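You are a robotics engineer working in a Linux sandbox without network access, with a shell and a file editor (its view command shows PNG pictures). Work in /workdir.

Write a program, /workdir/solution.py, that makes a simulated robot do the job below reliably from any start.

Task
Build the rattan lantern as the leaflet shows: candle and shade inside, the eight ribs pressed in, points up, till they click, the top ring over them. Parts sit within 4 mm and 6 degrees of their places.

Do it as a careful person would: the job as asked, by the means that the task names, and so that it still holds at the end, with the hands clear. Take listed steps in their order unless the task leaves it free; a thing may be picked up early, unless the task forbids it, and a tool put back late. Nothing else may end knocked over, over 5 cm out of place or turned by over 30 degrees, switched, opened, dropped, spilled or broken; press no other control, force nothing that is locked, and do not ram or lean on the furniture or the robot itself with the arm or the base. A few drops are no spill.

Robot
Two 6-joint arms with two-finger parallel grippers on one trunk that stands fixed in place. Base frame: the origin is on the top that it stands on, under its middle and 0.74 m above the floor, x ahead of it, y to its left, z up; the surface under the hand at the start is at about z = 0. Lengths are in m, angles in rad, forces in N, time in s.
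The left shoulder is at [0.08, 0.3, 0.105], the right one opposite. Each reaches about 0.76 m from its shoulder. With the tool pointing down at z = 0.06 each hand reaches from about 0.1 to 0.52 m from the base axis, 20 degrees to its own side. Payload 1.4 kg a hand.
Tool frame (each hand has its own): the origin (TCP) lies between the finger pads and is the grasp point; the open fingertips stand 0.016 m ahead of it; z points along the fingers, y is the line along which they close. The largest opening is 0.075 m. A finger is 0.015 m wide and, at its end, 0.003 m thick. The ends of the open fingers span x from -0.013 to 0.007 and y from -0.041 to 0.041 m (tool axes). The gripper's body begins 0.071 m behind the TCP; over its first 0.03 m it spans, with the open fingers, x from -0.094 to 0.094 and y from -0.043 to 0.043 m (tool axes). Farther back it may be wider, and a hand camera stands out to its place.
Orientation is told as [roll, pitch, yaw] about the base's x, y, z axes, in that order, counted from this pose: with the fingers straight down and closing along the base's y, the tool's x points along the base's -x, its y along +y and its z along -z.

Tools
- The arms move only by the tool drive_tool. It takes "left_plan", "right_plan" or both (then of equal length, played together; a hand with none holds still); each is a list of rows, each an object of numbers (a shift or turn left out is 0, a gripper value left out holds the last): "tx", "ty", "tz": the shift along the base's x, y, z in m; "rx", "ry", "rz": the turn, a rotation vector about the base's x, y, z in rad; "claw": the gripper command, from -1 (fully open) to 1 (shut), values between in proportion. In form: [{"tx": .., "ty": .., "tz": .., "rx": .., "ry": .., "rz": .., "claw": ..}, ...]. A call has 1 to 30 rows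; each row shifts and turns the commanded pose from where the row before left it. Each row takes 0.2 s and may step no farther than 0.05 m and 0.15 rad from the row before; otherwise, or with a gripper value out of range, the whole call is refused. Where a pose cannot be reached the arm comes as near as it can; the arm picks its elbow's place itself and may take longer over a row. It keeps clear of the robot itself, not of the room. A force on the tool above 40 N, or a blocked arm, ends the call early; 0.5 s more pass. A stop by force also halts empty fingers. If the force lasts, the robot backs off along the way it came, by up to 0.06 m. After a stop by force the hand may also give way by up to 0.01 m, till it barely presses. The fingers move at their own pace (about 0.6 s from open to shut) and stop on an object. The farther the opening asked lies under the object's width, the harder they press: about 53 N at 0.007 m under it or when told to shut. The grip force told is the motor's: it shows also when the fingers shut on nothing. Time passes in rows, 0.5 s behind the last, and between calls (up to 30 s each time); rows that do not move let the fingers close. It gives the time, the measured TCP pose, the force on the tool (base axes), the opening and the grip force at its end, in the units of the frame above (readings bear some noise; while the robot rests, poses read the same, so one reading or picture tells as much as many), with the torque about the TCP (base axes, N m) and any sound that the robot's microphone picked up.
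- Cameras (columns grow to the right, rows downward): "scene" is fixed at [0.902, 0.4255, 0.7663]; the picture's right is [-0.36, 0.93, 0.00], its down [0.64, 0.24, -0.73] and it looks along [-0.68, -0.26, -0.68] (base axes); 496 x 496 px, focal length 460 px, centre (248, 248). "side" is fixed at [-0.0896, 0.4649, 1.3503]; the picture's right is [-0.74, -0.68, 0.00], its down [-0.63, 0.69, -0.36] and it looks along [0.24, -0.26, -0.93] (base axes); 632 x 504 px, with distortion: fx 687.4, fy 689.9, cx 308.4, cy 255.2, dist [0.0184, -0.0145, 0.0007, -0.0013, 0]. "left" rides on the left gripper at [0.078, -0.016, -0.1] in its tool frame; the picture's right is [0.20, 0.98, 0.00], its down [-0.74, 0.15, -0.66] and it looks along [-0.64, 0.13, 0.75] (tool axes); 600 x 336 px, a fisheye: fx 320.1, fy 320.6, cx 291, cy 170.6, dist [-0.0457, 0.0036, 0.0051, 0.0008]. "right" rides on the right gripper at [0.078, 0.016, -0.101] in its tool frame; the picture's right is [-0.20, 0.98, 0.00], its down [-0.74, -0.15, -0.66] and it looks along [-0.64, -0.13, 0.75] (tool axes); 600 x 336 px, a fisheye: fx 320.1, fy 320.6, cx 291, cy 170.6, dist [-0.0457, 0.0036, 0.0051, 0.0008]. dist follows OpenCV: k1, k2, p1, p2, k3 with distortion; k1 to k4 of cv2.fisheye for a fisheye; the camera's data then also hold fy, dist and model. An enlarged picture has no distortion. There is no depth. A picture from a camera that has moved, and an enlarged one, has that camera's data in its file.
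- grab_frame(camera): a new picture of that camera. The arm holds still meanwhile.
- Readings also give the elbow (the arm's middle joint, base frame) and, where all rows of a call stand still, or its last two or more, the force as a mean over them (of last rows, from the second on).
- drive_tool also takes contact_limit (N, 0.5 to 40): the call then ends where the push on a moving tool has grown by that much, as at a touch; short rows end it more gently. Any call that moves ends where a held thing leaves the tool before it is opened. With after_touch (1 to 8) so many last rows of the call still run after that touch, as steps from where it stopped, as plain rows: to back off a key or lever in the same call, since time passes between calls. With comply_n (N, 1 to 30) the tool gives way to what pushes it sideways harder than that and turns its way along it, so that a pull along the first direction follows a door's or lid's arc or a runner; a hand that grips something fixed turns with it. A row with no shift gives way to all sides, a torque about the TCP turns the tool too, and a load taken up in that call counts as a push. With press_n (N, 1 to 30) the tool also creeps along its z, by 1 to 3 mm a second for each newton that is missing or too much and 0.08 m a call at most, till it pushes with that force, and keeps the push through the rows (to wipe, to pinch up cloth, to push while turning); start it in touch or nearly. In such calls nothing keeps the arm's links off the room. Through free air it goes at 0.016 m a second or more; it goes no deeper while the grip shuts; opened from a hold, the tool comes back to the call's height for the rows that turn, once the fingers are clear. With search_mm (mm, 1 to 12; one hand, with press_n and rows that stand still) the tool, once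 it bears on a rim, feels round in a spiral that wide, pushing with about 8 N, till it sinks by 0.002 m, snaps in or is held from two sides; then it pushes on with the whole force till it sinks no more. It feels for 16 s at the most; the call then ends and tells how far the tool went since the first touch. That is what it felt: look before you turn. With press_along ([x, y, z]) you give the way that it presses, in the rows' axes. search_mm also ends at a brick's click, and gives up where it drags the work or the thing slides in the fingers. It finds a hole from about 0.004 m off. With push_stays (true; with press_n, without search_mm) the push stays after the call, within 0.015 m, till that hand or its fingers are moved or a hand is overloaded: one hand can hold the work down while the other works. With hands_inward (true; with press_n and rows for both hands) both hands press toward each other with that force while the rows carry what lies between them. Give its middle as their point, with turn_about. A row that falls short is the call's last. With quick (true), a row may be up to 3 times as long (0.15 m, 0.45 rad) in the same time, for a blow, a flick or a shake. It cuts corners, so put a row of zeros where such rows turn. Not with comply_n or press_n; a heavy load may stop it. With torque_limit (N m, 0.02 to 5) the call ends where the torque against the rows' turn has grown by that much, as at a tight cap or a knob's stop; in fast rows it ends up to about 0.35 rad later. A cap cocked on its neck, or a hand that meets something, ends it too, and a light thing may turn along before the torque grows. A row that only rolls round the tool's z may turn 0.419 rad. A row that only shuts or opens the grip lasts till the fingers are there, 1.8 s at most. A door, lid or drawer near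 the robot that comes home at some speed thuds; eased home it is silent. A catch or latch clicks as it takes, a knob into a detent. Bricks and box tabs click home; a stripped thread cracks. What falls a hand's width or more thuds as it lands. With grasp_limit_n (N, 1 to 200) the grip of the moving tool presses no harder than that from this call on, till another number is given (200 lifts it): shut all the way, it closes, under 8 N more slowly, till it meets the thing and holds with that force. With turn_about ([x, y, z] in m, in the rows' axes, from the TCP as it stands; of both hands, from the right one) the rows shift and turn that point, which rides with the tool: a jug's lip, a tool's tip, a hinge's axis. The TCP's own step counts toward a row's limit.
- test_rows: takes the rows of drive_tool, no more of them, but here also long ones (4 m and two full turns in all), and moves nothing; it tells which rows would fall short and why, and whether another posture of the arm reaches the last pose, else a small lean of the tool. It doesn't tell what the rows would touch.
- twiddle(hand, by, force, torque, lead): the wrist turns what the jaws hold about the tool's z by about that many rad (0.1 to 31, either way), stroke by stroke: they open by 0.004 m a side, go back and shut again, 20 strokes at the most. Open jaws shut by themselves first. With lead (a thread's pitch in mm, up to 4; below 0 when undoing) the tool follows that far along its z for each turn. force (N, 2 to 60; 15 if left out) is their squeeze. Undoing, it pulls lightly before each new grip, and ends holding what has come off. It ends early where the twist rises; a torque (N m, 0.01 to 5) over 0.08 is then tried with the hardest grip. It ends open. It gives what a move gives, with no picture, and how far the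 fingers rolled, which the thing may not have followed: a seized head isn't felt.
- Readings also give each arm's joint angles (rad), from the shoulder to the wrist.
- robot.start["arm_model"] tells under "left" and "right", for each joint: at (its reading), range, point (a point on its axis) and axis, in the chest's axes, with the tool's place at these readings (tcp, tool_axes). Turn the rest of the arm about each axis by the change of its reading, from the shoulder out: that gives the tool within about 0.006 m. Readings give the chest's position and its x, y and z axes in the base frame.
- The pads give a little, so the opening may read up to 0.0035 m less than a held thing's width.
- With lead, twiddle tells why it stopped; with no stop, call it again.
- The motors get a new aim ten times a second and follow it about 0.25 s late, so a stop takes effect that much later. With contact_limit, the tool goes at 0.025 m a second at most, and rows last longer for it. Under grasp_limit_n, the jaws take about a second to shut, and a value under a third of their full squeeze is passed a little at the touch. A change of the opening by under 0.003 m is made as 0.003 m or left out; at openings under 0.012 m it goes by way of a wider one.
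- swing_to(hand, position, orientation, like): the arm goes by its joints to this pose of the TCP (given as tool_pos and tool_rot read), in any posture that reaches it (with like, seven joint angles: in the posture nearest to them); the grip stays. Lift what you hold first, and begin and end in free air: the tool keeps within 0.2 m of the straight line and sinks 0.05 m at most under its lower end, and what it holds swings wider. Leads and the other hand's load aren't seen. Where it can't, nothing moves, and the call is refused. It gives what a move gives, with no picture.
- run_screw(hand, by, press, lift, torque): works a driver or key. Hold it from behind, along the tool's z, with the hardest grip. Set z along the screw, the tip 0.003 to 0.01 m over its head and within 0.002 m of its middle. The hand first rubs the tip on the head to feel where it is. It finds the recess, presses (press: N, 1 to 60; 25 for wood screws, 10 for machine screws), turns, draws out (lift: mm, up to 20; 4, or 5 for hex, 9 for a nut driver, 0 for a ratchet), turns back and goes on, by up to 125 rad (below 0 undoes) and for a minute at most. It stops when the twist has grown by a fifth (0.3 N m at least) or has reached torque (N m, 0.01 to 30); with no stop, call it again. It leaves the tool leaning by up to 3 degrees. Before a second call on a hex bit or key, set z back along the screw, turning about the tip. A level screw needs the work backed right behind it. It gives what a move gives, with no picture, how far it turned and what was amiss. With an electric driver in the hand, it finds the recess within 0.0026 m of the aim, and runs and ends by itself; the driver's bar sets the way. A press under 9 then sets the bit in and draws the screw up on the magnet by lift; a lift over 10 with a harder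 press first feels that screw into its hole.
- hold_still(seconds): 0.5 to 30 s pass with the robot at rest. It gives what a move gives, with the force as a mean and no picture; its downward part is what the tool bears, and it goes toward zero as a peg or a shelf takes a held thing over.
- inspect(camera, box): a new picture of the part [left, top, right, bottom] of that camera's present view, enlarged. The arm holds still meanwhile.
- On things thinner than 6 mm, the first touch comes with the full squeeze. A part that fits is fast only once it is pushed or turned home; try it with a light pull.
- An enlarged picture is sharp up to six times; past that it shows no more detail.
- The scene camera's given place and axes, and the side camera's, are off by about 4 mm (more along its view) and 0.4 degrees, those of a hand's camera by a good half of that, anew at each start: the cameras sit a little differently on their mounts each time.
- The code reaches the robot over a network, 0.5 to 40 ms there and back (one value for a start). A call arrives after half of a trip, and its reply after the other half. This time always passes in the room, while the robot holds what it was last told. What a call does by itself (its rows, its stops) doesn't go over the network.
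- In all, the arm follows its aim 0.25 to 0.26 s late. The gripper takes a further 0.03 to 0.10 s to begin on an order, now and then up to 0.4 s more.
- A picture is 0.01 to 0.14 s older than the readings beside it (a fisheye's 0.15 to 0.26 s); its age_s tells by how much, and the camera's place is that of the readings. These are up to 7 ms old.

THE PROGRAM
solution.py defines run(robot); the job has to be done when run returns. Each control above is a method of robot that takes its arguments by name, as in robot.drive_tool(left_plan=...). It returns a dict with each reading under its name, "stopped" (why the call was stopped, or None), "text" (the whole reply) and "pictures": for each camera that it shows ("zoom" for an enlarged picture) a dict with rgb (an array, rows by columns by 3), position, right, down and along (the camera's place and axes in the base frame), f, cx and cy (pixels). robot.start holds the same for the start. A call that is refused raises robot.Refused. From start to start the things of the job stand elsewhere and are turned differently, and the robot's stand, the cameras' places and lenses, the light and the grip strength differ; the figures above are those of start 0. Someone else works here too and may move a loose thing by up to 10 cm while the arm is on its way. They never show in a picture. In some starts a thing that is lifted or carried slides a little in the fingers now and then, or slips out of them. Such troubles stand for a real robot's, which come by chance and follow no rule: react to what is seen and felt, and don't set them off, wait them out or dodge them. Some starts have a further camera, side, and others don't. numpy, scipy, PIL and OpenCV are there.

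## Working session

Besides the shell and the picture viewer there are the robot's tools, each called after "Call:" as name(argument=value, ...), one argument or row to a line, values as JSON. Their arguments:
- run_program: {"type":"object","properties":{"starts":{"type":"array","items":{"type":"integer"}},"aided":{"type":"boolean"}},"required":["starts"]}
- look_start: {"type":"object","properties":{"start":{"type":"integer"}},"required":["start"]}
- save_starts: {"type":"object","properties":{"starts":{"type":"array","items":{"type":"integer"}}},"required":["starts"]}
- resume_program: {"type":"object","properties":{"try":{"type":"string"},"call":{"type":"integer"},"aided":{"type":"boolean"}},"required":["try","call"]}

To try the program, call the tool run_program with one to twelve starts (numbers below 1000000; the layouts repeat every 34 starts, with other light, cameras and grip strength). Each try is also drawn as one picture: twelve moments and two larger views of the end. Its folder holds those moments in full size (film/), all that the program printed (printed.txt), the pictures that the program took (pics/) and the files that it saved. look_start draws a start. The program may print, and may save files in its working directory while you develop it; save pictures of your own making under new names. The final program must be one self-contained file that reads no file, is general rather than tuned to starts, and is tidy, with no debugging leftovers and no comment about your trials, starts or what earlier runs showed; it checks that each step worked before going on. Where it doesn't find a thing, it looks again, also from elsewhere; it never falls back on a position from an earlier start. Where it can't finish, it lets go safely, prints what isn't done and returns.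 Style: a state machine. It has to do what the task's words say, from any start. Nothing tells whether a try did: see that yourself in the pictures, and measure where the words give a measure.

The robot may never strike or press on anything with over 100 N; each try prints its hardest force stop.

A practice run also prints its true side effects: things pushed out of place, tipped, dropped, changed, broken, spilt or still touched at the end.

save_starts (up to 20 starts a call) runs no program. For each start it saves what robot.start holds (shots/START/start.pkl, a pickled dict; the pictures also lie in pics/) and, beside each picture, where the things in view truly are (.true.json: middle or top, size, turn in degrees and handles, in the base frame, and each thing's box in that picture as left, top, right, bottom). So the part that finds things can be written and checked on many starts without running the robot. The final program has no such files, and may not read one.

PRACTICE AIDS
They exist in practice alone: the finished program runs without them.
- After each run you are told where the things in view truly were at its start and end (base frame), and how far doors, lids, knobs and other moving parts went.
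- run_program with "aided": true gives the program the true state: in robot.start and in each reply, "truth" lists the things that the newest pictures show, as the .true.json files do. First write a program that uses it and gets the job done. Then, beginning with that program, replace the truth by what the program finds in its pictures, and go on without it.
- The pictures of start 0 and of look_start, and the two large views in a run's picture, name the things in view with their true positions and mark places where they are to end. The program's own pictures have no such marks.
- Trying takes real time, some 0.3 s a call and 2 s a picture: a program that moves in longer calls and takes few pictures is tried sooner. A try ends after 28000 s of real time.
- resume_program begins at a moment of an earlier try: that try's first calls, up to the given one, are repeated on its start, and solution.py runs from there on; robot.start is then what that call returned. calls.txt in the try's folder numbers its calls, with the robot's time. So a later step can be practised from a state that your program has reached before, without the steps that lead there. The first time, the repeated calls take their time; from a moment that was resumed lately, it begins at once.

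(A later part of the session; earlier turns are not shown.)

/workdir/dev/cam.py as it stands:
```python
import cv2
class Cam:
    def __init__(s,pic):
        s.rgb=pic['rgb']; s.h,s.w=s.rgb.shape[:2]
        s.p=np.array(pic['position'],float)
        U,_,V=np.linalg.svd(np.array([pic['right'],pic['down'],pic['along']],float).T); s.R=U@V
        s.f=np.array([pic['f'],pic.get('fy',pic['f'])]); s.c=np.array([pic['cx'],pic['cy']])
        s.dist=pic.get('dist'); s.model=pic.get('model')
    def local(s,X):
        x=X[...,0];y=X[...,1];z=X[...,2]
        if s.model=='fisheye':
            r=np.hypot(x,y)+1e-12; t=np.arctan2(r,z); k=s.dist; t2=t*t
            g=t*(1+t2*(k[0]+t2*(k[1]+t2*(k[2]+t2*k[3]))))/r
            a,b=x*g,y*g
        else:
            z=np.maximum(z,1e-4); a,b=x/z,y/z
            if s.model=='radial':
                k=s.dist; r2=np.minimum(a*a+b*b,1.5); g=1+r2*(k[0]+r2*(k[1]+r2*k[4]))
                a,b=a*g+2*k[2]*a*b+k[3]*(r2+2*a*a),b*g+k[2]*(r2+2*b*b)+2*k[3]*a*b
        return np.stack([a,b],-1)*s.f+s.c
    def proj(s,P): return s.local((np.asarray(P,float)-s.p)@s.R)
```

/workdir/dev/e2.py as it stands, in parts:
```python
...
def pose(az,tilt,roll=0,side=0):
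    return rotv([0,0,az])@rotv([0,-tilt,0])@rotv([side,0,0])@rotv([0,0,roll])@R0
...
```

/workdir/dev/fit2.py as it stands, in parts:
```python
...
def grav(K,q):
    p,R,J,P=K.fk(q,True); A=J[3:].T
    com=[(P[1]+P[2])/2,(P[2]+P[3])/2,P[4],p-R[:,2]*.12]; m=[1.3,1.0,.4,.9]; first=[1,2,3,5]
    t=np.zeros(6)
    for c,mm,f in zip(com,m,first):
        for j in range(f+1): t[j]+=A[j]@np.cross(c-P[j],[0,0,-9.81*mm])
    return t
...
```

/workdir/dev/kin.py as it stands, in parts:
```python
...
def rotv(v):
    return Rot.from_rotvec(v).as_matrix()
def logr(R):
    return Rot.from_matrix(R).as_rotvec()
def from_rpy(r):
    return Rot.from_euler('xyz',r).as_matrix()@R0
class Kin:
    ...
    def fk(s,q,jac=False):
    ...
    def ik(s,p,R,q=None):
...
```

```bash
cd /workdir; cat > dev/fit3.py <<'E'
import sys; sys.path.insert(0,'dev')
from fit0 import *
st,out=pickle.load(open(sys.argv[1]+'/cal.pkl','rb'))
B=np.array([.32,.15,.032])
exec(open('dev/fit2.py').read().split('B=np')[1].split('\n',1)[1].split('for mode')[0])
import copy
for mode in ['','gain','sag','gain+sag','axis','axis+sag','len+sag','gain+sag+len','gain+sag+len+axis','sgn+sag','sgn+sag+gain']:
  print('==',mode)
  for side in('left','right'):
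    K=Kin(st,side); O=[o for o in out if o[0]==side]
    Q=[K.ik(np.array(o[1][side+'_tool_pos']),from_rpy(o[1][side+'_tool_rot']),np.array(o[1][side+'_joint angles'])[K.J])[0] for o in O]
    G=[grav(K,q) for q in Q]
    def res(v,full=False):
        o=[]; K2=copy.deepcopy(K)
        if 'axis' in mode:
            K2.ax=K.ax+v[25:43].reshape(6,3); K2.ax/=np.linalg.norm(K2.ax,axis=1)[:,None]
        if 'len' in mode: K2.pt=K.pt+v[43:61].reshape(6,3)
        for (s,r,p0,Rr,x),q,g in zip(O,Q,G):
            p,R=K.fk(q); lp=R.T@(p0-p); lR=R.T@Rr
            dq=v[:6]+('sag' in mode)*v[13:19]*g+('gain' in mode)*v[19:25]*(q-K.q0)+('sgn' in mode)*v[61:67]*np.tanh(g/.03)
            p2,R2=K2.fk(q+dq)
            cp=p2+R2@(lp+v[6:9]); cR=R2@rotv(v[9:12])@lR
            mp=B+(p0+x[:3]-B)*57/58; mR=rotv(x[3:])@Rr
            o.append(np.r_[(cp+cR@mR.T@(B+[0,0,v[12]]-mp)-B)*1000,np.degrees(logr(cR@mR.T))*4])
        if full: return np.array(o)
        return np.r_[np.ravel(o),v[:6]/.1,v[6:9]/.003,v[9:12]/.01,v[12]/.001,v[13:19]/.01,v[19:25]/.05,v[25:43]/.02,v[43:61]/.004,v[61:]/.02]
    v=np.zeros(67)
    v=least_squares(res,v,x_scale=.01,max_nfev=6).x; e=res(v,True)
    print(side[0],'rms',np.sqrt((e**2).mean(0))/[1,1,1,4,4,4],'off',np.degrees(v[:6]).round(1),'cam',(v[6:9]*1000).round(1),np.degrees(v[9:12]).round(1),'sag',np.degrees(v[13:19]) if 'sag' in mode else '','gain',v[19:25]*100 if 'gain' in mode else '',np.degrees(v[61:]) if 'sgn' in mode else '')
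E
python3 dev/fit3.py runs/006_start17
```

```text
== 
l rms [1.81 0.89 3.23 0.36 0.43 0.29] off [ 0.4 -2.3  2.2 -3.3 -1.8 -1.1] cam [ 0.2  1.7 -9.8] [ 0.5 -0.1 -0.2] sag  gain  
r rms [0.81 0.65 1.18 0.19 0.19 0.21] off [ 0.5  0.2  0.2 -0.2  0.7  0.7] cam [ 1.1  0.7 -3.5] [-0.2 -0.1 -0. ] sag  gain  
== gain
l rms [1.62 0.65 1.48 0.43 0.38 0.28] off [ 0.2 -1.6  2.7 -3.2 -1.8 -1.1] cam [-0.1  1.6 -7.7] [ 0.5  0.  -0.1] sag  gain [ 0.71  2.38 -1.25 -1.46 -0.49 -0.14] 
r rms [0.68 0.54 0.93 0.14 0.14 0.19] off [ 0.7 -0.1  0.7 -0.7  0.8  0.8] cam [ 0.6  0.8 -3. ] [-0.2 -0.1 -0.1] sag  gain [-0.36 -0.4  -1.38 -1.36  0.05 -0.04] 
== sag
l rms [1.38 0.82 1.67 0.45 0.42 0.28] off [ 0.4 -3.3  2.9 -3.6 -1.8 -1.1] cam [  0.3   1.6 -10.3] [ 0.6  0.2 -0.2] sag [-0.    0.3  -0.04  0.01  0.72 -0.  ] gain  
r rms [0.7  0.43 0.97 0.13 0.15 0.19] off [ 0.5 -0.8  0.1 -0.4  0.7  0.8] cam [ 0.8  0.8 -1.7] [-0.2  0.1 -0.1] sag [-0.    0.1   0.05  0.55  0.63  0.29] gain  
== gain+sag
l rms [1.55 0.65 1.47 0.43 0.36 0.28] off [ 0.3 -1.   2.6 -2.9 -1.7 -1.1] cam [-0.2  1.5 -7.7] [ 0.6 -0.  -0.1] sag [ 0.   -0.08  0.02 -0.75 -0.07 -0.18] gain [ 0.72  3.35 -1.2  -2.87 -0.43 -0.2 ] 
r rms [0.61 0.48 0.87 0.12 0.14 0.18] off [ 0.7 -0.3 -0.2 -0.7  0.8  0.8] cam [ 0.9  0.8 -3.1] [-0.2  0.1 -0.1] sag [0.   0.04 0.16 0.25 0.67 0.17] gain [-0.3  -0.21 -0.9  -0.54  0.52 -0.02] 
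== axis
l rms [0.96 1.1  2.38 0.29 0.23 0.14] off [ 1.2 -1.7  1.8 -1.4 -1.3 -0.5] cam [-0.5  1.8 -6.8] [ 0.  -2.2 -0.1] sag  gain  
r rms [0.72 0.55 0.46 0.1  0.09 0.09] off [ 0.3 -0.7  0.3  0.1  0.1  1. ] cam [ 0.2  0.9 -3. ] [-0.  -0.4 -0.1] sag  gain  
== axis+sag
l rms [0.72 0.92 1.08 0.21 0.28 0.15] off [ 0.7 -3.   2.4 -2.4 -2.  -0.7] cam [ 0.3  1.8 -7.4] [ 0.1 -1.3 -0.1] sag [ 0.    0.29 -0.01  0.3   1.05 -0.08] gain  
r rms [0.61 0.38 0.3  0.04 0.06 0.08] off [ 0.1 -1.1  0.4 -0.3 -0.1  0.9] cam [ 0.4  0.9 -1.7] [-0.   0.  -0.1] sag [0.   0.06 0.   0.48 0.65 0.11] gain  
== len+sag
l rms [0.43 0.58 0.38 0.17 0.16 0.13] off [-0.8 -3.3  3.1 -3.6 -2.  -2. ] cam [ 2.7 -0.4 -0.9] [0.3 0.1 0. ] sag [-0.    0.13  0.03  0.17  0.17  0.09] gain  
r rms [0.64 0.41 0.53 0.1  0.09 0.18] off [ 0.3 -0.3  0.3 -0.1  0.7  0.8] cam [ 0.8  2.9 -1.4] [-0.2  0.2 -0.2] sag [-0.    0.05 -0.06  0.44  0.57  0.27] gain  
== gain+sag+len
l rms [0.4  0.55 0.38 0.15 0.14 0.13] off [-0.8 -2.3  2.4 -3.6 -1.9 -1.9] cam [ 2.  -0.9 -0.9] [0.3 0.  0.1] sag [ 0.   -0.05  0.24 -0.22  0.21  0.  ] gain [ 0.12  0.81 -1.65 -1.35  0.66 -0.06] 
r rms [0.56 0.38 0.46 0.08 0.09 0.17] off [ 0.7 -0.1 -0.4 -0.3  0.8  0.7] cam [ 0.3  2.2 -1.7] [-0.2  0.1 -0.2] sag [-0.    0.    0.11  0.15  0.53  0.19] gain [-0.77 -1.09 -1.56 -0.74  0.16  0.  ] 
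== gain+sag+len+axis
l rms [0.36 0.52 0.39 0.1  0.11 0.1 ] off [-0.3 -3.   1.8 -3.1 -2.1 -1.4] cam [ 1.8  1.1 -0.1] [ 0.1 -0.1 -0.1] sag [ 0.    0.04  0.26 -0.26  0.26 -0.08] gain [ 0.32  0.17 -1.33 -1.59 -0.41 -0.09] 
r rms [0.45 0.28 0.21 0.04 0.06 0.07] off [ 0.9 -0.7  0.1 -0.  -0.2  0.9] cam [ 0.1  0.6 -1.5] [-0.  -0.1 -0. ] sag [-0.    0.02  0.   -0.02  0.38  0.08] gain [-1.26 -0.4  -0.95 -1.21 -0.45  0.01] 
== sgn+sag
l rms [1.36 0.79 1.54 0.39 0.41 0.24] off [ 0.6 -3.4  5.  -3.7 -1.6 -0.9] cam [  0.2   1.5 -10.8] [ 0.5  0.2 -0.1] sag [ 0.    0.15 -0.48  0.08  0.4  -0.21] gain  [ 0.    0.64  0.2  -0.15  0.05  0.05]
r rms [0.7  0.46 0.91 0.1  0.15 0.18] off [ 0.5 -0.8 -0.1 -0.4  0.7  0.8] cam [ 0.9  0.8 -1.9] [-0.2  0.2 -0.1] sag [-0.    0.1   0.07  0.59  0.18  0.2 ] gain  [-0.   -0.03 -0.   -0.02  0.26  0.02]
== sgn+sag+gain
l rms [1.41 0.63 1.47 0.39 0.38 0.25] off [ 0.4 -1.1  4.3 -3.  -1.6 -1. ] cam [-0.3  1.4 -8.2] [ 0.5 -0.  -0.1] sag [ 0.   -0.17 -0.4  -0.56 -0.13 -0.2 ] gain [ 0.77  3.61 -0.46 -2.22 -0.34 -0.29] [ 0.    0.56  0.17 -0.12 -0.01 -0.08]
r rms [0.64 0.5  0.85 0.1  0.13 0.17] off [ 0.7 -0.2 -0.4 -0.6  0.8  0.8] cam [ 0.9  0.8 -3.2] [-0.2  0.1 -0.1] sag [-0.    0.03  0.2   0.41  0.39  0.28] gain [-0.29  0.16 -0.64 -0.2   0.49 -0.15] [ 0.   -0.01 -0.02 -0.03  0.19 -0.16]
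```

```bash
cd /workdir; cat > dev/fit4.py <<'E'
import sys; sys.path.insert(0,'dev')
from fit0 import *
st,out=pickle.load(open(sys.argv[1]+'/cal.pkl','rb'))
B=np.array([.32,.15,.032])
exec(open('dev/fit2.py').read().split('B=np')[1].split('\n',1)[1].split('for mode')[0])
def fk(K,q,E):
    R=np.eye(3); t=np.zeros(3)
    for i in range(6):
        Ri=rotv(E[i,3:])@rotv(K.ax[i]*(q[i]-K.q0[i])); ti=K.pt[i]+E[i,:3]-Ri@K.pt[i]
        t=R@ti+t; R=R@Ri
    return R@K.tcp+t,R@K.R
for name,(tb,tl,ax,sag,gain) in {'base':(.02,1e-5,1e-5,1e-5,1e-5),'base+sag':(.02,1e-5,1e-5,.005,1e-5),'base+sag+ax':(.02,1e-5,.01,.005,1e-5),'len+sag':(.004,.004,1e-5,.005,1e-5),'base+sag+gain':(.02,1e-5,1e-5,.005,.02),'all':(.01,.002,.007,.005,.01)}.items():
  print('==',name)
  for side in('left','right'):
    K=Kin(st,side); O=[o for o in out if o[0]==side]
    Q=[K.ik(np.array(o[1][side+'_tool_pos']),from_rpy(o[1][side+'_tool_rot']),np.array(o[1][side+'_joint angles'])[K.J])[0] for o in O]
    G=[grav(K,q) for q in Q]
    sig=np.r_[[.05]*6,[.002]*3,[.005]*3,[.01],[sag]*6,[gain]*6,np.ravel([[tb if i==0 else tl]*3+[ax]*3 for i in range(6)])]
    def res(u,full=False):
        v=u*sig;o=[]
        for (s,r,p0,Rr,x),q,g in zip(O,Q,G):
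            p,R=K.fk(q); lp=R.T@(p0-p); lR=R.T@Rr
            p2,R2=fk(K,q+v[:6]+v[13:19]*g+v[19:25]*(q-K.q0),v[25:].reshape(6,6))
            cp=p2+R2@(lp+v[6:9]); cR=R2@rotv(v[9:12])@lR
            mp=B+(p0+x[:3]-B)*(57/58+v[12]); mR=rotv(x[3:])@Rr
            o.append(np.r_[(cp+cR@mR.T@(B-mp)-B)*1000,np.degrees(logr(cR@mR.T))*4])
        if full: return np.array(o)
        return np.r_[np.ravel(o)/.4,u]
    r=least_squares(res,np.zeros(61),max_nfev=6); u=r.x; e=res(u,True); v=u*sig
    ev=r.cost+.5*np.linalg.slogdet(r.jac.T@r.jac)[1]
    print(side[0],'ev',round(ev,1),'rms',np.sqrt((e**2).mean(0))/[1,1,1,4,4,4],'off',np.degrees(v[:6]).round(1),'cam',(v[6:9]*1000).round(1),np.degrees(v[9:12]).round(1),'rh',round(57+58*v[12],1),'sag',np.degrees(v[13:19]),'t0',v[25:28]*1000,'w0',np.degrees(v[28:31]))
E
python3 dev/fit4.py runs/006_start17
```

```text
== base
l ev 164.9 rms [0.66 0.73 0.48 0.14 0.21 0.14] off [-1.2  0.2 -1.4 -2.1 -2.2 -2.3] cam [ 1.3  0.3 -1.1] [0.1 0.  0. ] rh 57.6 sag [ 0.  0.  0.  0. -0.  0.] t0 [-16.67  -0.7   -1.37] w0 [ 0. -0.  0.]
r ev 177.2 rms [0.73 0.69 0.82 0.13 0.12 0.18] off [-0.1  0.6  0.1 -0.5  0.6  0.3] cam [ 2.3  1.5 -4.9] [-0.1 -0.  -0. ] rh 57.8 sag [-0.  0.  0.  0.  0.  0.] t0 [-5.81 -0.96  3.6 ] w0 [-0. -0. -0.]
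== base+sag
l ev 158.0 rms [0.65 0.72 0.45 0.14 0.17 0.13] off [-1.2 -0.3 -1.3 -2.2 -2.2 -2.3] cam [ 0.8  0.5 -1.6] [ 0.1  0.1 -0. ] rh 57.4 sag [-0.    0.07  0.06  0.07  0.15  0.23] t0 [-14.97  -1.43  -1.97] w0 [ 0. -0.  0.]
r ev 160.8 rms [0.61 0.57 0.82 0.09 0.12 0.17] off [ 0.1 -0.7  0.3 -0.4  0.6  0.4] cam [ 1.5  1.3 -3.9] [-0.1  0.1 -0. ] rh 57.4 sag [0.   0.09 0.02 0.35 0.47 0.35] t0 [-3.11  1.65  0.58] w0 [-0. -0. -0.]
== base+sag+ax
l ev 123.1 rms [0.37 0.49 0.32 0.05 0.13 0.11] off [-0.5 -0.1 -1.3 -2.4 -2.1 -1.7] cam [ 0.9  1.  -1.5] [ 0.2  0.1 -0. ] rh 57.3 sag [0.   0.09 0.17 0.16 0.35 0.2 ] t0 [-12.99   1.6   -1.53] w0 [ 0.29 -0.61  0.02]
r ev 108.5 rms [0.46 0.31 0.27 0.05 0.06 0.08] off [ 0.2 -0.2  0.7 -0.5 -0.3  0.9] cam [ 1.4  1.3 -3.7] [-0.1  0.1 -0. ] rh 57.4 sag [0.   0.07 0.01 0.38 0.67 0.06] t0 [0.08 0.94 0.92] w0 [ 0.07 -1.07  0.01]
== len+sag
l ev 138.4 rms [0.38 0.59 0.22 0.13 0.16 0.13] off [-1.  -0.3 -0.3 -2.4 -2.1 -2.2] cam [-0.9  1.4 -0.4] [ 0.2 -0.  -0. ] rh 56.6 sag [ 0.    0.08 -0.1   0.15 -0.1   0.22] t0 [-10.56  -0.28  -1.87] w0 [ 0. -0. -0.]
r ev 133.3 rms [0.51 0.37 0.5  0.1  0.08 0.18] off [ 0.2 -0.5  0.3 -0.1  0.7  0.5] cam [ 1.   1.3 -1. ] [-0.1  0.1 -0. ] rh 57.3 sag [ 0.    0.05 -0.02  0.31  0.49  0.31] t0 [ 0.88  2.75 -0.57] w0 [-0. -0.  0.]
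== base+sag+gain
l ev 149.3 rms [0.54 0.71 0.31 0.12 0.13 0.13] off [-1.2 -0.3 -0.5 -2.3 -2.2 -2.3] cam [-1.   0.7 -1.6] [ 0.2 -0.  -0. ] rh 56.5 sag [-0.   -0.07  0.14 -0.42  0.05  0.23] t0 [-12.58  -3.09  -5.47] w0 [ 0. -0.  0.]
r ev 164.8 rms [0.57 0.59 0.76 0.08 0.11 0.17] off [ 0.5 -0.1 -0.  -0.8  0.6  0.5] cam [ 0.5  1.  -4.2] [-0.2  0.1 -0. ] rh 56.9 sag [-0.    0.02  0.15  0.24  0.65  0.23] t0 [-2.85  1.66 -0.11] w0 [-0. -0.  0.]
== all
l ev 120.8 rms [0.31 0.44 0.21 0.06 0.11 0.1 ] off [-0.7 -0.1 -0.7 -2.3 -2.3 -1.7] cam [-0.4  1.  -0.7] [ 0.2  0.1 -0. ] rh 56.7 sag [ 0.    0.03  0.13 -0.11  0.19  0.19] t0 [-11.74   0.97  -3.19] w0 [ 0.38 -0.59  0.01]
r ev 108.4 rms [0.44 0.28 0.22 0.05 0.06 0.07] off [ 0.7  0.   0.3 -0.2 -0.2  0.8] cam [ 0.2  1.1 -2.2] [-0.1  0.1 -0. ] rh 57.0 sag [0.   0.03 0.01 0.03 0.47 0.08] t0 [ 1.21  1.67 -2.13] w0 [-0.12 -0.89  0.01]
```

```bash
cd /workdir
mkdir -p src; cat > src/a_geom.py <<'E'
import cv2
import numpy as np

UP = np.array([0.0, 0.0, 1.0])
TOOL_DOWN = np.diag([-1.0, 1.0, -1.0])
rad = np.radians
norm = np.linalg.norm


# ---------------------------------------------------------------- geometry

def turn(v):
    """Rotation matrix of a rotation vector."""
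    return cv2.Rodrigues(np.asarray(v, float))[0]


def turn_of(R):
    """Rotation vector of a rotation matrix."""
    v = np.array([R[2, 1] - R[1, 2], R[0, 2] - R[2, 0], R[1, 0] - R[0, 1]]) / 2
    s, c = norm(v), (np.trace(R) - 1) / 2
    if c < -0.99:
        return cv2.Rodrigues(R)[0].ravel()
    return v if s < 1e-9 else v * np.arctan2(s, c) / s


def from_rpy(rpy):
    return turn([0, 0, rpy[2]]) @ turn([0, rpy[1], 0]) @ turn([rpy[0], 0, 0]) @ TOOL_DOWN


def squared_up(M):
    U, _, V = np.linalg.svd(np.asarray(M, float))
    return U @ V


def unit(v):
    return v / (norm(v, axis=-1, keepdims=True) + 1e-12)


def skew(v):
    return np.array([[0, -v[2], v[1]], [v[2], 0, -v[0]], [-v[1], v[0], 0]])


def heading(a):
    a = np.asarray(a, float)
    return np.stack([np.cos(a), np.sin(a), 0 * a], -1)


def bearing(v):
    return np.arctan2(v[1], v[0])


def wrap(a, period=2 * np.pi):
    return (a + period / 2) % period - period / 2


def swing(a, b):
    """The least rotation that takes direction a to direction b."""
    axis = np.cross(a, b)
    return turn(unit(axis) * np.arctan2(norm(axis), np.dot(a, b)))


def angle_between(a, b):
    return np.arctan2(norm(np.cross(a, b)), np.dot(a, b))


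class Pose:
    """A place p with axes R (columns)."""

    def __init__(self, p, R=None):
        self.p = np.array(p, float)
        self.R = np.eye(3) if R is None else R

    def __matmul__(self, other):
        return Pose(self.p + self.R @ other.p, self.R @ other.R)

    @property
    def inverse(self):
        return Pose(-self.R.T @ self.p, self.R.T)

    @property
    def z(self):
        return self.R[:, 2]

    @property
    def tilt(self):
        return angle_between(self.z, UP)

    def at(self, local):
        return self.p + np.asarray(local, float) @ self.R.T

    def local(self, points):
        return (np.asarray(points, float) - self.p) @ self.R

    def shifted(self, d):
        return Pose(self.p + d, self.R)

    def nudged(self, x):
        return Pose(self.p + x[:3], turn(x[3:6]) @ self.R)

    def gap(self, other):
        """The shift and turn that take this pose to the other."""
        return np.r_[other.p - self.p, turn_of(other.R @ self.R.T)]


def tool_axes(azimuth, lean, roll=0.0, sideways=0.0):
    """Fingers down, rolled, then leaned so that they point forward along the azimuth."""
    return (turn([0, 0, azimuth]) @ turn([0, -lean, 0]) @ turn([sideways, 0, 0])
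            @ turn([0, 0, roll]) @ TOOL_DOWN)


E
cat > src/c_arm.py <<'E'
# ---------------------------------------------------------------- arm model

class Chain:
    """One arm's kinematics: as the motors read it, and as the pictures show it to be.

    The errors are, per joint, a small shift and turn of its axis, a zero offset, a gain
    and a sag under gravity, and last the shift and turn of the camera on its mount.
    """

    MASSES = (1.3, 1.0, 0.4, 0.9)
    SPREAD = np.r_[[0.008] * 3, [0.007] * 3, ([0.0015] * 3 + [0.005] * 3) * 5,
                   [0.02, 0.02, 0.02, 0.04, 0.04, 0.04], [0.008] * 6,
                   [0.0, 0.002, 0.002, 0.005, 0.005, 0.005], [0.002] * 3, [0.005] * 3]
    PLAY = np.array([0.0004] * 3 + [0.0015] * 3)

    def __init__(self, start, side):
        model, chest = start["arm_model"][side], np.array(start["chest position"])
        self.used = [i for i, (low, high) in enumerate(model["range"]) if high > low]
        self.rest = np.array(model["at"])[self.used]
        self.limits = np.array(model["range"])[self.used]
        self.points = np.array(model["point"])[self.used] + chest
        self.axes = unit(np.array(model["axis"])[self.used])
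        self.tool = Pose(model["tcp"] + chest, squared_up(np.transpose(model["tool_axes"])))
        self.given_mount = self.tool.inverse @ camera_pose(start["pictures"][side])
        self.errors = np.zeros(len(self.SPREAD))
        self.doubt = np.diag(self.SPREAD ** 2)
        self.sightings = []

    def walk(self, q, shifts=None):
        """Tool pose, joint points and joint axes at these angles."""
        R, t = np.eye(3), np.zeros(3)
        points, axes = np.empty((6, 3)), np.empty((6, 3))
        for i in range(6):
            point = self.points[i]
            if shifts is not None:
                bent = R @ turn(shifts[i, 3:])
                t, R = t + R @ (point + shifts[i, :3]) - bent @ point, bent
            points[i], axes[i] = R @ point + t, R @ self.axes[i]
            R = R @ turn(self.axes[i] * (q[i] - self.rest[i]))
            t = points[i] - R @ point
        return Pose(t, R) @ self.tool, points, axes

    def read(self, q):
        return self.walk(q)[0]

    def gravity(self, q):
        tool, P, A = self.walk(q)
        middles = np.array([(P[1] + P[2]) / 2, (P[2] + P[3]) / 2, P[4], tool.p - 0.12 * tool.z])
        weights = 9.81 * np.array(self.MASSES) * (np.arange(6)[:, None] <= [1, 2, 3, 5])
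        lever = ((middles[None] - P[:, None]) * weights[..., None]).sum(1)
        return A[:, 1] * lever[:, 0] - A[:, 0] * lever[:, 1]

    def bent(self, q):
        e = self.errors
        return self.walk(q + e[36:42] + e[42:48] * (q - self.rest) + e[48:54] * self.gravity(q),
                         e[:36].reshape(6, 6))

    def hand(self, q):
        return self.bent(q)[0]

    @property
    def mount(self):
        return self.given_mount.nudged(self.errors[54:])

    def camera(self, q):
        """The camera's pose, and how its shift and turn depend on the errors."""
        hand, P, A = self.bent(q)
        eye = hand @ self.mount
        J = np.zeros((6, len(self.errors)))
        for i in range(6):
            link = self.link_axes(q, i)
            J[:3, 6 * i:6 * i + 3] = J[3:, 6 * i + 3:6 * i + 6] = link
            J[:3, 6 * i + 3:6 * i + 6] = -skew(eye.p - P[i]) @ link
        J[:, 36:42] = np.vstack([np.cross(A, eye.p - P).T, A.T])
        J[:, 42:48] = J[:, 36:42] * (q - self.rest)
        J[:, 48:54] = J[:, 36:42] * self.gravity(q)
        J[:3, 54:57] = J[3:, 57:60] = hand.R
        return eye, J

    def link_axes(self, q, joint):
        R = np.eye(3)
        for i in range(joint):
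            R = R @ turn(self.axes[i] * (q[i] - self.rest[i]))
        return R

    def camera_doubt(self, q):
        eye, J = self.camera(q)
        return eye, J @ self.doubt @ J.T + np.diag(self.PLAY ** 2)

    def learn(self, q, eye, firmness):
        """Take in that at angles q the camera was seen at this pose, with this information."""
        play = np.diag(self.PLAY ** 2)
        self.sightings.append((q, eye, firmness @ np.linalg.inv(np.eye(6) + play @ firmness)))
        s = self.SPREAD
        for _ in range(2):
            H, b = np.eye(len(s)), np.zeros(len(s))
            for angles, seen, weight in self.sightings:
                expected, J = self.camera(angles)
                H += (J * s).T @ weight @ (J * s)
                b += (J * s).T @ weight @ (expected.gap(seen) + J @ self.errors)
            inverse = np.linalg.inv(H)
            self.errors = s * (inverse @ b)
        self.doubt = inverse * np.outer(s, s)

    def seed(self, goal):
        wrist = goal.p - 0.167 * goal.z - self.points[0]
        rest = self.points[3] - self.points[0]
        q = np.array([0, 0.3, 1.3, 1.0, np.pi / 2, 0])
        q[0] = self.rest[0] + wrap(bearing(wrist) - bearing(rest)) * self.axes[0, 2]
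        return q

    def solve(self, goal, q=None, true=True, margin=0.0):
        """Angles that bring the hand to the goal, or None."""
        q = self.seed(goal) if q is None else np.array(q)
        scale = np.array([1, 1, 1, 0.25, 0.25, 0.25])
        low, high = self.limits[:, 0] + margin, self.limits[:, 1] - margin
        for _ in range(25):
            hand, P, A = self.bent(q) if true else self.walk(q)
            miss = hand.gap(goal) * scale
            if np.abs(miss).max() < 1e-5:
                return q
            J = np.vstack([np.cross(A, hand.p - P).T, A.T]) * scale[:, None]
            step = np.linalg.solve(J.T @ J + 2e-5 * np.eye(6), J.T @ miss)
            moved = np.clip(q + step * min(1, 0.6 / np.abs(step).max()), low, high)
            if np.abs(moved - q).max() < 1e-5:
                break
            q = moved
        return None


E
cat > src/b_view.py <<'E'
# ---------------------------------------------------------------- pictures

def camera_pose(picture):
    axes = np.transpose([picture["right"], picture["down"], picture["along"]])
    return Pose(picture["position"], squared_up(axes))


def sample(image, uv):
    """The image's values at an array of places."""
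    flat = np.asarray(uv, np.float32).reshape(-1, 2)
    count = len(flat)
    flat = np.resize(flat, (count // 1024 + 1, 1024, 2))
    values = cv2.remap(image, flat, None, cv2.INTER_LINEAR, borderMode=cv2.BORDER_REPLICATE)
    return values.reshape(-1, *image.shape[2:])[:count].reshape(uv.shape[:-1] + image.shape[2:])


class Lens:
    def __init__(self, picture):
        self.size = np.array(picture["rgb"].shape[1::-1])
        self.f = np.array([picture["f"], picture.get("fy", picture["f"])])
        self.centre = np.array([picture["cx"], picture["cy"]]) - 0.5
        self.dist, self.model = picture.get("dist"), picture.get("model")

    def project(self, local):
        xy, z, k = local[..., :2], local[..., 2:], self.dist
        if self.model == "fisheye":
            r = norm(xy, axis=-1, keepdims=True) + 1e-12
            t = np.minimum(np.arctan2(r, z), 1.4)
            xy = xy / r * t * np.polyval([k[3], k[2], k[1], k[0], 1], t * t)
        else:
            xy = xy / np.maximum(z, 1e-3)
            if k is not None:
                r2 = np.minimum((xy ** 2).sum(-1, keepdims=True), 1.5)
                slant = np.array([k[3], k[2]])
                xy = (xy * (np.polyval([k[4], k[1], k[0], 1], r2) + 2 * (xy @ slant)[..., None])
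                      + r2 * slant)
        return xy * self.f + self.centre

    def inside(self, uv, margin=2):
        return ((uv >= margin) & (uv <= self.size - 1 - margin)).all(-1)


class View:
    """A picture with the best guess of its camera's pose and that guess's covariance."""

    def __init__(self, name, picture, pose, doubt, angles=None):
        self.name, self.pose, self.doubt, self.angles = name, pose, doubt, angles
        self.rgb, self.lens = picture["rgb"], Lens(picture)
        self.log = np.log(cv2.GaussianBlur(self.rgb.astype(np.float32), (0, 0), 0.8) + 8)

    def project(self, points, pose=None):
        return self.lens.project((pose or self.pose).local(points))

    def pixels_per_metre(self, point):
        across = unit(np.cross(point - self.pose.p, self.pose.R[:, 1]))
        return norm(self.project(point + 1e-3 * across) - self.project(point)) * 1e3


E
python3 - <<'E'
import json,glob,pickle
st,L=pickle.load(open('/workdir/runs/006_start17/log.pkl','rb'))
# how do box and the zoom's centre relate (pixel convention)?
for f,b in [('005',[190,220,290,320]),('007',[310,250,390,330]),('006',[280,240,440,400])]:
    z=json.load(open(f'/workdir/runs/003_start17/pics/{f}_zoom.json')); c=json.load(open('/workdir/runs/003_start17/pics/000_scene.json'))
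    k=z['f']/c['f']; print(k,c['cx'],(c['cx']-b[0])*k,z['cx'],(c['cy']-b[1])*k,z['cy'])
E
```

```text
4.960297766749379 248.0 287.697270471464 287.7 138.88833746898263 138.9
6.200460829493087 248.0 -384.4285714285714 -384.4 -12.400921658986174 -12.4
3.1001417936901805 248.0 -99.20453739808578 -99.2 24.801134349521444 24.8
```

```bash
cd /workdir; cat > src/b_view.py <<'E'
# ---------------------------------------------------------------- pictures

LIGHT, RED, WARM, WHITE = range(4)
CHANNELS = np.array([[0.5, 0.5, 0], [2.5, -2.5, 0], [1.2, 0.3, -1.5], [0, 0, 1]], np.float32)


def camera_pose(picture):
    axes = np.transpose([picture["right"], picture["down"], picture["along"]])
    return Pose(picture["position"], squared_up(axes))


def sample(image, uv):
    """The image's values at an array of places."""
    flat = np.asarray(uv, np.float32).reshape(-1, 2)
    count = len(flat)
    flat = np.resize(flat, (count // 1024 + 1, 1024, 2))
    values = cv2.remap(image, flat, None, cv2.INTER_LINEAR, borderMode=cv2.BORDER_REPLICATE)
    return values.reshape(-1, *image.shape[2:])[:count].reshape(uv.shape[:-1] + image.shape[2:])


class Lens:
    def __init__(self, picture):
        self.size = np.array(picture["rgb"].shape[1::-1])
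        self.f = np.array([picture["f"], picture.get("fy", picture["f"])])
        self.centre = np.array([picture["cx"], picture["cy"]]) - 0.5
        self.dist, self.model = picture.get("dist"), picture.get("model")

    def project(self, local):
        xy, z, k = local[..., :2], local[..., 2:], self.dist
        if self.model == "fisheye":
            r = norm(xy, axis=-1, keepdims=True) + 1e-12
            t = np.minimum(np.arctan2(r, z), 1.4)
            xy = xy / r * t * np.polyval([k[3], k[2], k[1], k[0], 1], t * t)
        else:
            xy = xy / np.maximum(z, 1e-3)
            if k is not None:
                r2 = np.minimum((xy ** 2).sum(-1, keepdims=True), 1.5)
                slant = np.array([k[3], k[2]])
                xy = (xy * (np.polyval([k[4], k[1], k[0], 1], r2) + 2 * (xy @ slant)[..., None])
                      + r2 * slant)
        return xy * self.f + self.centre

    def inside(self, uv, margin=2):
        return ((uv >= margin) & (uv <= self.size - 1 - margin)).all(-1)


class View:
    """A picture with the best guess of its camera's pose and that guess's covariance."""

    def __init__(self, name, picture, pose, doubt, angles=None):
        self.name, self.pose, self.doubt, self.angles = name, pose, doubt, angles
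        self.rgb, self.lens = picture["rgb"], Lens(picture)
        self.log = np.log(cv2.GaussianBlur(self.rgb.astype(np.float32), (0, 0), 0.6) + 8)
        self.slope_maps = {}

    def project(self, points, pose=None):
        return self.lens.project((pose or self.pose).local(points))

    def pixels_per_metre(self, point):
        across = unit(np.cross(point - self.pose.p, self.pose.R[:, 1]))
        return norm(self.project(point + 1e-3 * across) - self.project(point)) * 1e3

    def slopes(self, channel, blur):
        """A channel's gradient, scaled so that a step of height h reads h."""
        blur = 2 ** (round(2 * np.log2(max(blur, 1.0))) / 2)
        if (channel, blur) not in self.slope_maps:
            smooth = cv2.GaussianBlur(self.log @ CHANNELS[channel], (0, 0), blur)
            gain = 2.5 * np.hypot(blur, 1.0)
            self.slope_maps[channel, blur] = np.dstack(np.gradient(smooth)[::-1]) * np.float32(gain)
        return self.slope_maps[channel, blur]


# ---------------------------------------------------------------- fitting outlines

class Edge:
    """Points of an outline, across which a channel rises (sign 1) or falls (-1) outward."""

    def __init__(self, points, along, outward, channel, sign, slack=0.0003):
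        self.points, self.channel, self.sign, self.slack = points, channel, sign, slack
        self.along = np.broadcast_to(along, points.shape)
        self.outward = np.broadcast_to(outward, points.shape)

    def only(self, keep):
        return Edge(self.points[keep], self.along[keep], self.outward[keep],
                    self.channel, self.sign, self.slack)


def circle(pose, radius, height, count, *look, centre=(0, 0)):
    out = heading(np.arange(count) * 2 * np.pi / count)
    points = pose.at(radius * out + [centre[0], centre[1], height])
    return Edge(points, np.cross(UP, out) @ pose.R.T, out @ pose.R.T, *look)


def arc(pose, radius, height, count, eye, near, *look):
    """The part of a circle that faces the eye (near) or lies behind the cylinder."""
    edge = circle(pose, radius, height, count, *look)
    facing = (edge.outward * unit(eye - edge.points)).sum(1)
    return edge.only(facing > 0.1 if near else facing < -0.1)


def flanks(pose, radius, low, high, count, eye, *look):
    """The two straight sides of a cylinder as the eye sees them."""
    local = pose.local(eye)
    spread = np.arccos(min(radius / norm(local[:2]), 0.99))
    heights = np.linspace(low, high, count)[:, None] * UP
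    return [Edge(pose.at(radius * out + heights), pose.z, pose.R @ out, *look)
            for out in heading(bearing(local) + np.array([-spread, spread]))]


def behind_cylinder(points, eye, pose, radius, low, high):
    """Which points does this cylinder hide from the eye?"""
    start = pose.local(points)
    ray = pose.local(eye) - start
    a = (ray[..., :2] ** 2).sum(-1) + 1e-12
    b = (ray[..., :2] * start[..., :2]).sum(-1)
    reach = b * b - a * ((start[..., :2] ** 2).sum(-1) - radius ** 2)
    root = np.sqrt(np.maximum(reach, 0))
    enter, leave = np.maximum((-b - root) / a, 0), np.minimum((-b + root) / a, 1)
    ends = start[..., 2] + ray[..., 2] * np.array([enter, leave])
    return (reach > 0) & (leave > enter) & (ends.min(0) < high) & (ends.max(0) > low)


def root_of(covariance):
    values, vectors = np.linalg.eigh(covariance)
    return vectors * np.sqrt(np.maximum(values, 0))


def spread_of(xy=0.0, z=0.0, tilt=0.0, spin=0.0):
    return np.diag([xy, xy, z, tilt, tilt, spin]) ** 2


def lever_of(points, centre):
    """How points move with a shift and a turn about the centre."""
    turning = np.cross(np.eye(3)[:, None], points - centre).transpose(1, 2, 0)
    return np.concatenate([np.broadcast_to(np.eye(3), turning.shape), turning], 2)


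class Trace:
    """An edge as it should appear in one view, linear in the unknowns of a fit."""

    def __init__(self, index, view, edge, eye, motion):
        self.index, self.view, self.edge = index, view, edge
        self.uv = view.project(edge.points, eye)
        moved = view.project(edge.points + 1e-5 * np.eye(3)[:, None], eye)
        gain = ((moved - self.uv) / 1e-5).transpose(1, 2, 0)
        along = unit(np.einsum("nij,nj->ni", gain, edge.along))
        normal = along[:, ::-1] * [1, -1]
        side = np.einsum("ni,nij,nj->n", normal, gain, edge.outward)
        self.normal = normal * (edge.sign * np.sign(side))[:, None]
        self.scale = norm(np.einsum("ni,nij->nj", normal, gain), axis=1).mean()
        self.J = gain @ motion

    def contrast(self, uv, blur):
        slopes = sample(self.view.slopes(self.edge.channel, blur), uv)
        return (slopes * self.normal).sum(-1) * self.view.lens.inside(uv)

    def scores(self, steps, blur):
        shifts = (steps @ self.J.reshape(-1, steps.shape[1]).T).reshape(len(steps), -1, 2)
        contrast = self.contrast(self.uv + shifts, blur * self.scale)
        return np.maximum(np.tanh(contrast / 0.2), -0.3).sum(1)

    def offsets(self, width):
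        """Per point, how far off (in metres) the best edge lies, and its contrast."""
        pixels = max(width * self.scale, 2.5)
        s = np.linspace(-pixels, pixels, 21)
        profile = self.contrast(self.uv + s[:, None, None] * self.normal, pixels / 4)
        k = np.clip((profile * (1 - 0.4 * (s / pixels) ** 2)[:, None]).argmax(0), 1, 19)
        before, peak, after = (profile[k + d, np.arange(len(k))] for d in (-1, 0, 1))
        fine = (before - after) / np.minimum(2 * (before - 2 * peak + after), -1e-9)
        offset = (s[k] + np.clip(fine, -2, 2) * (s[1] - s[0])) / self.scale
        return offset, np.where(np.abs(fine) < 2, peak, 0)


class Fit:
    """Finds a shape's pose in some views, while the cameras may shift within their doubt.

    shape(pose, eye) lists the edges that an eye at that place sees, and hidden(points, eye)
    tells which of their points lie behind other things.
    """

    def __init__(self, views, shape, pose, doubt, hidden=None, grain=0.003):
        self.views, self.shape, self.hidden, self.guess = views, shape, hidden, pose
        self.roots = [root_of(doubt)] + [root_of(view.doubt) for view in views]
        self.u = np.zeros(6 * len(self.roots))
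        self.search(grain)
        for width in (0.7, 0.4, 0.25, 0.2):
            self.refine(width * grain)
        self.pose = self.poses()[0]

    def poses(self):
        guesses = [self.guess] + [view.pose for view in self.views]
        return [guess.nudged(root @ u)
                for guess, root, u in zip(guesses, self.roots, self.u.reshape(-1, 6))]

    def traces(self):
        pose, *eyes = self.poses()
        found = []
        for k, (view, eye) in enumerate(zip(self.views, eyes)):
            for edge in self.shape(pose, eye.p):
                keep = view.lens.inside(view.project(edge.points, eye))
                if self.hidden is not None:
                    keep &= ~self.hidden(edge.points, eye.p)
                if keep.sum() < 3:
                    continue
                edge = edge.only(keep)
                motion = np.zeros((len(edge.points), 3, len(self.u)))
                motion[..., :6] = lever_of(edge.points, pose.p) @ self.roots[0]
                motion[..., 6 * k + 6:6 * k + 12] = -lever_of(edge.points, eye.p) @ self.roots[k + 1]
                found.append(Trace(k, view, edge, eye, motion))
        return found

    def search(self, grain):
        """Draw many poses, keep those that the edges favour, and narrow down on them."""
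        random = np.random.default_rng(0)
        cloud = random.standard_normal((3000, len(self.u))) * 1.2
        for blur, kept in ((1.0, 60), (0.7, 30), (0.5, 15), (0.35, 8), (0.25, 1)):
            traces = self.traces()
            if not traces:
                return
            count = sum(len(trace.uv) for trace in traces)
            steps = cloud - self.u
            merit = sum(trace.scores(steps, blur * grain) for trace in traces) / count
            best = cloud[np.argsort(0.002 * (cloud ** 2).sum(1) - merit)[:kept]]
            self.u = best[0]
            across = np.vstack([np.einsum("ni,nij->nj", t.normal, t.J) / t.scale for t in traces])
            stiffness = across.T @ across / count / (0.35 * blur * grain) ** 2
            jitter = root_of(np.linalg.inv(stiffness + 4 * np.eye(len(self.u))))
            noise = random.standard_normal((900, len(self.u))) @ jitter.T
            cloud = np.vstack([best, best[np.arange(900) % kept] + noise])

    def refine(self, width):
        traces, size = self.traces(), len(self.u)
        self.H, self.b = np.zeros((size, size)), np.zeros(size)
        self.seen, self.expected = np.zeros(len(self.views)), np.zeros(len(self.views))
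        if traces:
            rows, offsets, weights, widths, owner = [], [], [], [], []
            for t in traces:
                offset, contrast = t.offsets(width)
                slack = np.hypot(t.edge.slack, 0.5 / t.scale)
                rows.append(np.einsum("ni,nij->nj", t.normal, t.J) / t.scale)
                offsets.append(offset)
                clear = np.clip(contrast / 0.05 - 1, 0, 1)
                weights.append([clear, clear * min(1, 8 / len(offset)) / slack ** 2])
                widths.append(np.full(len(offset), max(width / 2, slack)))
                owner.append(np.full(len(offset), t.index))
            rows, offsets, widths, owner = map(np.concatenate, (rows, offsets, widths, owner))
            clear, weights = np.concatenate(weights, axis=1)
            step = np.zeros(size)
            for _ in range(4):
                misfit = (offsets - rows @ step) / widths
                w = weights / (1 + misfit ** 2) ** 2
                self.H, pull = (rows.T * w) @ rows, (rows.T * w) @ offsets
                step = np.linalg.solve(self.H + np.eye(size), pull - self.u)
            self.b = pull + self.H @ self.u
            self.u = self.u + step
            self.seen = np.bincount(owner, clear * (np.abs(misfit) < 1.5), len(self.views))
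            self.expected = np.bincount(owner, minlength=len(self.views))
        posterior = np.linalg.inv(self.H + np.eye(size))
        self.doubt = self.roots[0] @ posterior[:6, :6] @ self.roots[0].T
        self.support = self.seen.sum() / max(self.expected.sum(), 1)

    def sighting(self):
        """What the only view alone says of its camera: a pose and its information."""
        H, back = self.H[6:, 6:], np.linalg.inv(self.roots[1])
        u = np.linalg.solve(H + 1e-3 * np.eye(6), self.b[6:])
        return self.views[0].pose.nudged(self.roots[1] @ u), back.T @ H @ back


E
cat > src/b2_parts.py <<'E'
# ---------------------------------------------------------------- the kit's parts
# Each part's pose is the middle of its underside, with z along its axis.

BOARD = 0.009
BASE_RADIUS, BASE_HEIGHT = 0.074, 0.023
COLLAR_INNER, COLLAR_OUTER, COLLAR_HEIGHT = 0.0237, 0.0386, 0.0054
HOLE_CIRCLE, BASE_HOLE, RING_HOLE = 0.057, 0.0064, 0.0068
HOLES = HOLE_CIRCLE * heading(np.arange(8) * np.pi / 4)
RING_RADIUS, RING_INNER, RING_HEIGHT = 0.0735, 0.036, 0.016
SHADE_RADIUS, SHADE_HEIGHT = 0.046, 0.105
CANDLE_RADIUS, CANDLE_HEIGHT, FLAME_TOP = 0.023, 0.058, 0.075
RIB_RADIUS, RIB_LENGTH = 0.006, 0.149


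def base_shape(pose, eye):
    top, rim = BASE_HEIGHT, BASE_HEIGHT + COLLAR_HEIGHT
    edges = [circle(pose, BASE_HOLE, top, 16, LIGHT, 1, 0.0002, centre=hole) for hole in HOLES]
    return edges + [arc(pose, COLLAR_OUTER, rim, 48, eye, False, RED, -1, 0.0006),
                    arc(pose, COLLAR_INNER, rim, 32, eye, True, RED, 1, 0.0006),
                    arc(pose, BASE_RADIUS, top, 64, eye, False, WARM, -1, 0.001)]


E
cat > build.sh <<'E'
#!/bin/bash
# usage: build.sh [extra files appended]
cd /workdir; cat src/*.py "$@" > solution.py
E
chmod +x build.sh
cat > dev/lib.py <<'E'
import glob,pickle,json,sys,time,os
for _f in sorted(glob.glob('/workdir/src/*.py')): exec(compile(open(_f).read(),_f,'exec'))
np.set_printoptions(precision=2,suppress=True,linewidth=200)
def draw(fit,k=0,size=400):
    v=fit.views[k]; im=v.rgb.copy()
    for t in fit.traces():
        if t.index==k:
            for u in t.uv: cv2.circle(im,tuple(int(a) for a in np.round(u*8)),10,(0,255,255),-1,cv2.LINE_AA,3)
    im=cv2.resize(im,(size,int(size*im.shape[0]/im.shape[1])),interpolation=cv2.INTER_AREA)
    cv2.putText(im,f'{v.name} {fit.seen[k]:.0f}/{fit.expected[k]}',(3,14),0,.5,(255,255,0),1)
    return im
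def sheet(ims,n=4,name='/workdir/v/a.png'):
    h=max(i.shape[0] for i in ims); w=max(i.shape[1] for i in ims)
    ims=[np.pad(i,((0,h-i.shape[0]),(0,w-i.shape[1]),(0,0))) for i in ims]
    while len(ims)%n: ims.append(np.zeros_like(ims[0]))
    cv2.imwrite(name,np.vstack([np.hstack(ims[i:i+n]) for i in range(0,len(ims),n)])[...,::-1])
E
cat > dev/t3.py <<'E'
exec(open('/workdir/dev/lib.py').read())
st,L=pickle.load(open('runs/006_start17/log.pkl','rb'))
st=pickle.load(open('shots/17/start.pkl','rb'))
C={s:Chain(st,s) for s in('left','right')}
B=Pose([.32,.15,BOARD]); ims=[]
for s,r,f,z in L:
    c=C[s]; t0=time.time()
    q=c.solve(Pose(r[s+'_tool_pos'],from_rpy(r[s+'_tool_rot'])),np.array(r[s+'_joint angles'])[c.used],true=False)
    eye,doubt=c.camera_doubt(q)
    v=View(s,z,eye,doubt,q); F=Fit([v],base_shape,B,np.zeros((6,6)))
    e2,H=F.sighting(); t1=time.time()
    miss=e2.local(B.p)-eye.local(B.p); tcp=c.hand(q).p
    c.learn(q,e2,H)
    print(s[0],f'{F.support:.2f} u{norm(F.u):.1f}','base miss',eye.R@miss*1000,'rot',np.degrees(eye.gap(e2)[3:]),'tcp upd',(c.hand(q).p-tcp)*1000,'sd',np.sqrt(np.diag(np.linalg.inv(H)))[[0,1,2]]*1000,f'{t1-t0:.2f} {time.time()-t1:.2f}')
    ims.append(draw(F))
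sheet(ims[:4]+ims[14:18])
E
python3 dev/t3.py
```

```text
l 0.92 u1.8 base miss [-8.4  14.59 -4.14] rot [-2.53 -3.29 -1.52] tcp upd [-5.49 -4.09  5.52] sd [1.82 2.01 0.91] 0.27 0.00
l 0.80 u1.1 base miss [ 0.38 -0.51 -3.13] rot [ 0.26 -0.01 -0.04] tcp upd [-0.54 -0.09  2.93] sd [1.23 0.76 1.04] 0.22 0.00
l 0.95 u1.1 base miss [ 0.05  0.89 -1.6 ] rot [-0.07 -0.25 -0.14] tcp upd [-0.82 -0.29  1.23] sd [2.06 2.12 0.97] 0.21 0.01
l 0.78 u0.9 base miss [ 1.02  0.43 -0.27] rot [ 0.05  0.28 -0.04] tcp upd [-0.24 -0.61 -0.32] sd [1.53 1.11 1.08] 0.21 0.01
l 0.82 u1.0 base miss [0.74 0.15 0.14] rot [ 0.09 -0.1  -0.1 ] tcp upd [-0.64 -0.16 -0.28] sd [0.77 1.28 1.12] 0.21 0.01
l 0.91 u1.4 base miss [0.76 0.33 0.95] rot [0.27 0.14 0.05] tcp upd [-0.23 -0.92 -0.42] sd [1.15 1.02 0.95] 0.20 0.01
l 0.91 u1.8 base miss [0.93 0.91 0.33] rot [-0.06 -0.01 -0.18] tcp upd [-0.27 -0.22 -0.15] sd [1.95 2.06 0.79] 0.22 0.01
l 0.81 u1.1 base miss [1.04 0.01 0.69] rot [-0.01 -0.07 -0.15] tcp upd [-0.49  0.08 -0.32] sd [2.01 2.35 0.74] 0.21 0.01
l 0.83 u1.3 base miss [-0.66 -0.46  0.18] rot [-0.04 -0.09  0.09] tcp upd [ 0.03  0.09 -0.04] sd [1.62 1.71 0.96] 0.23 0.02
l 0.95 u1.1 base miss [ 0.4   0.38 -0.29] rot [ 0.2  -0.14 -0.17] tcp upd [-0.68 -0.41  0.19] sd [2.19 2.41 0.84] 0.22 0.01
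l 0.73 u0.6 base miss [-0.06 -0.59 -0.48] rot [ 0.06 -0.04 -0.05] tcp upd [0.03 0.13 0.1 ] sd [1.25 0.6  1.12] 0.20 0.01
l 0.88 u0.7 base miss [ 0.13  0.21 -0.45] rot [ 0.02  0.02 -0.07] tcp upd [ 0.   -0.08  0.12] sd [1.56 1.33 1.1 ] 0.20 0.02
l 0.93 u1.4 base miss [ 0.37  1.03 -0.3 ] rot [-0.14  0.06 -0.13] tcp upd [-0.07 -0.19 -0.04] sd [2.33 2.4  0.78] 0.21 0.02
l 0.90 u2.8 base miss [-2.28 -1.82 -1.74] rot [ 0.02 -0.44  0.22] tcp upd [0.88 0.64 0.41] sd [1.06 1.37 1.07] 0.24 0.02
r 0.85 u0.7 base miss [-0.63  3.16 -0.61] rot [-0.33 -0.66 -0.83] tcp upd [-3.26 -1.57  0.96] sd [1.42 1.04 1.02] 0.22 0.00
r 0.82 u1.8 base miss [2.08 0.97 1.54] rot [-0.23 -0.13  0.55] tcp upd [-1.29  1.4  -0.8 ] sd [1.1  0.68 0.88] 0.21 0.00
r 0.94 u1.2 base miss [-1.54 -0.74 -2.53] rot [ 0.5   0.44 -0.89] tcp upd [1.54 0.35 1.94] sd [0.89 1.18 0.92] 0.18 0.01
r 0.95 u1.5 base miss [-1.44 -0.75 -2.75] rot [ 0.35  0.06 -0.1 ] tcp upd [ 1.1  -0.22  1.7 ] sd [1.22 1.04 0.91] 0.23 0.01
r 0.84 u2.0 base miss [-2.47  0.84 -0.38] rot [-0.02 -0.06 -0.31] tcp upd [ 1.02  0.26 -0.33] sd [1.4  1.74 0.85] 0.22 0.01
r 0.96 u1.7 base miss [ 0.71 -1.2  -0.08] rot [ 0.08 -0.    0.11] tcp upd [-0.12  0.33  0.02] sd [1.24 1.25 0.87] 0.20 0.01
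r 0.95 u0.4 base miss [ 0.05 -0.33 -0.33] rot [ 0.06  0.05 -0.02] tcp upd [0.09 0.17 0.17] sd [0.81 1.02 0.83] 0.21 0.01
r 0.92 u1.7 base miss [2.23 1.04 0.32] rot [-0.17  0.07  0.15] tcp upd [-1.19 -0.22 -0.42] sd [0.8  1.09 0.96] 0.19 0.01
r 0.90 u1.5 base miss [ 0.86 -0.49  0.05] rot [-0.06 -0.11  0.11] tcp upd [-0.31  0.    0.14] sd [1.39 1.43 0.99] 0.20 0.01
r 0.91 u0.7 base miss [-0.04 -0.05  0.03] rot [ 0.08  0.09 -0.07] tcp upd [ 0.11 -0.08  0.07] sd [0.74 1.06 0.83] 0.20 0.01
r 0.95 u0.5 base miss [-0.04 -0.27 -0.28] rot [-0.03 -0.07 -0.03] tcp upd [0.02 0.09 0.1 ] sd [2.03 2.03 0.63] 0.19 0.02
r 0.84 u0.9 base miss [-0.08  0.69  0.24] rot [-0.1   0.04 -0.06] tcp upd [ 0.1  -0.   -0.13] sd [0.8  1.24 1.04] 0.19 0.02
r 0.92 u1.6 base miss [0.95 0.87 0.94] rot [-0.11  0.06  0.06] tcp upd [-0.11 -0.3  -0.1 ] sd [0.75 0.6  0.85] 0.21 0.01
r 0.95 u1.5 base miss [-0.84  0.55  0.23] rot [-0.13  0.01 -0.18] tcp upd [ 0.21 -0.03 -0.18] sd [1.66 1.43 0.88] 0.21 0.02
```

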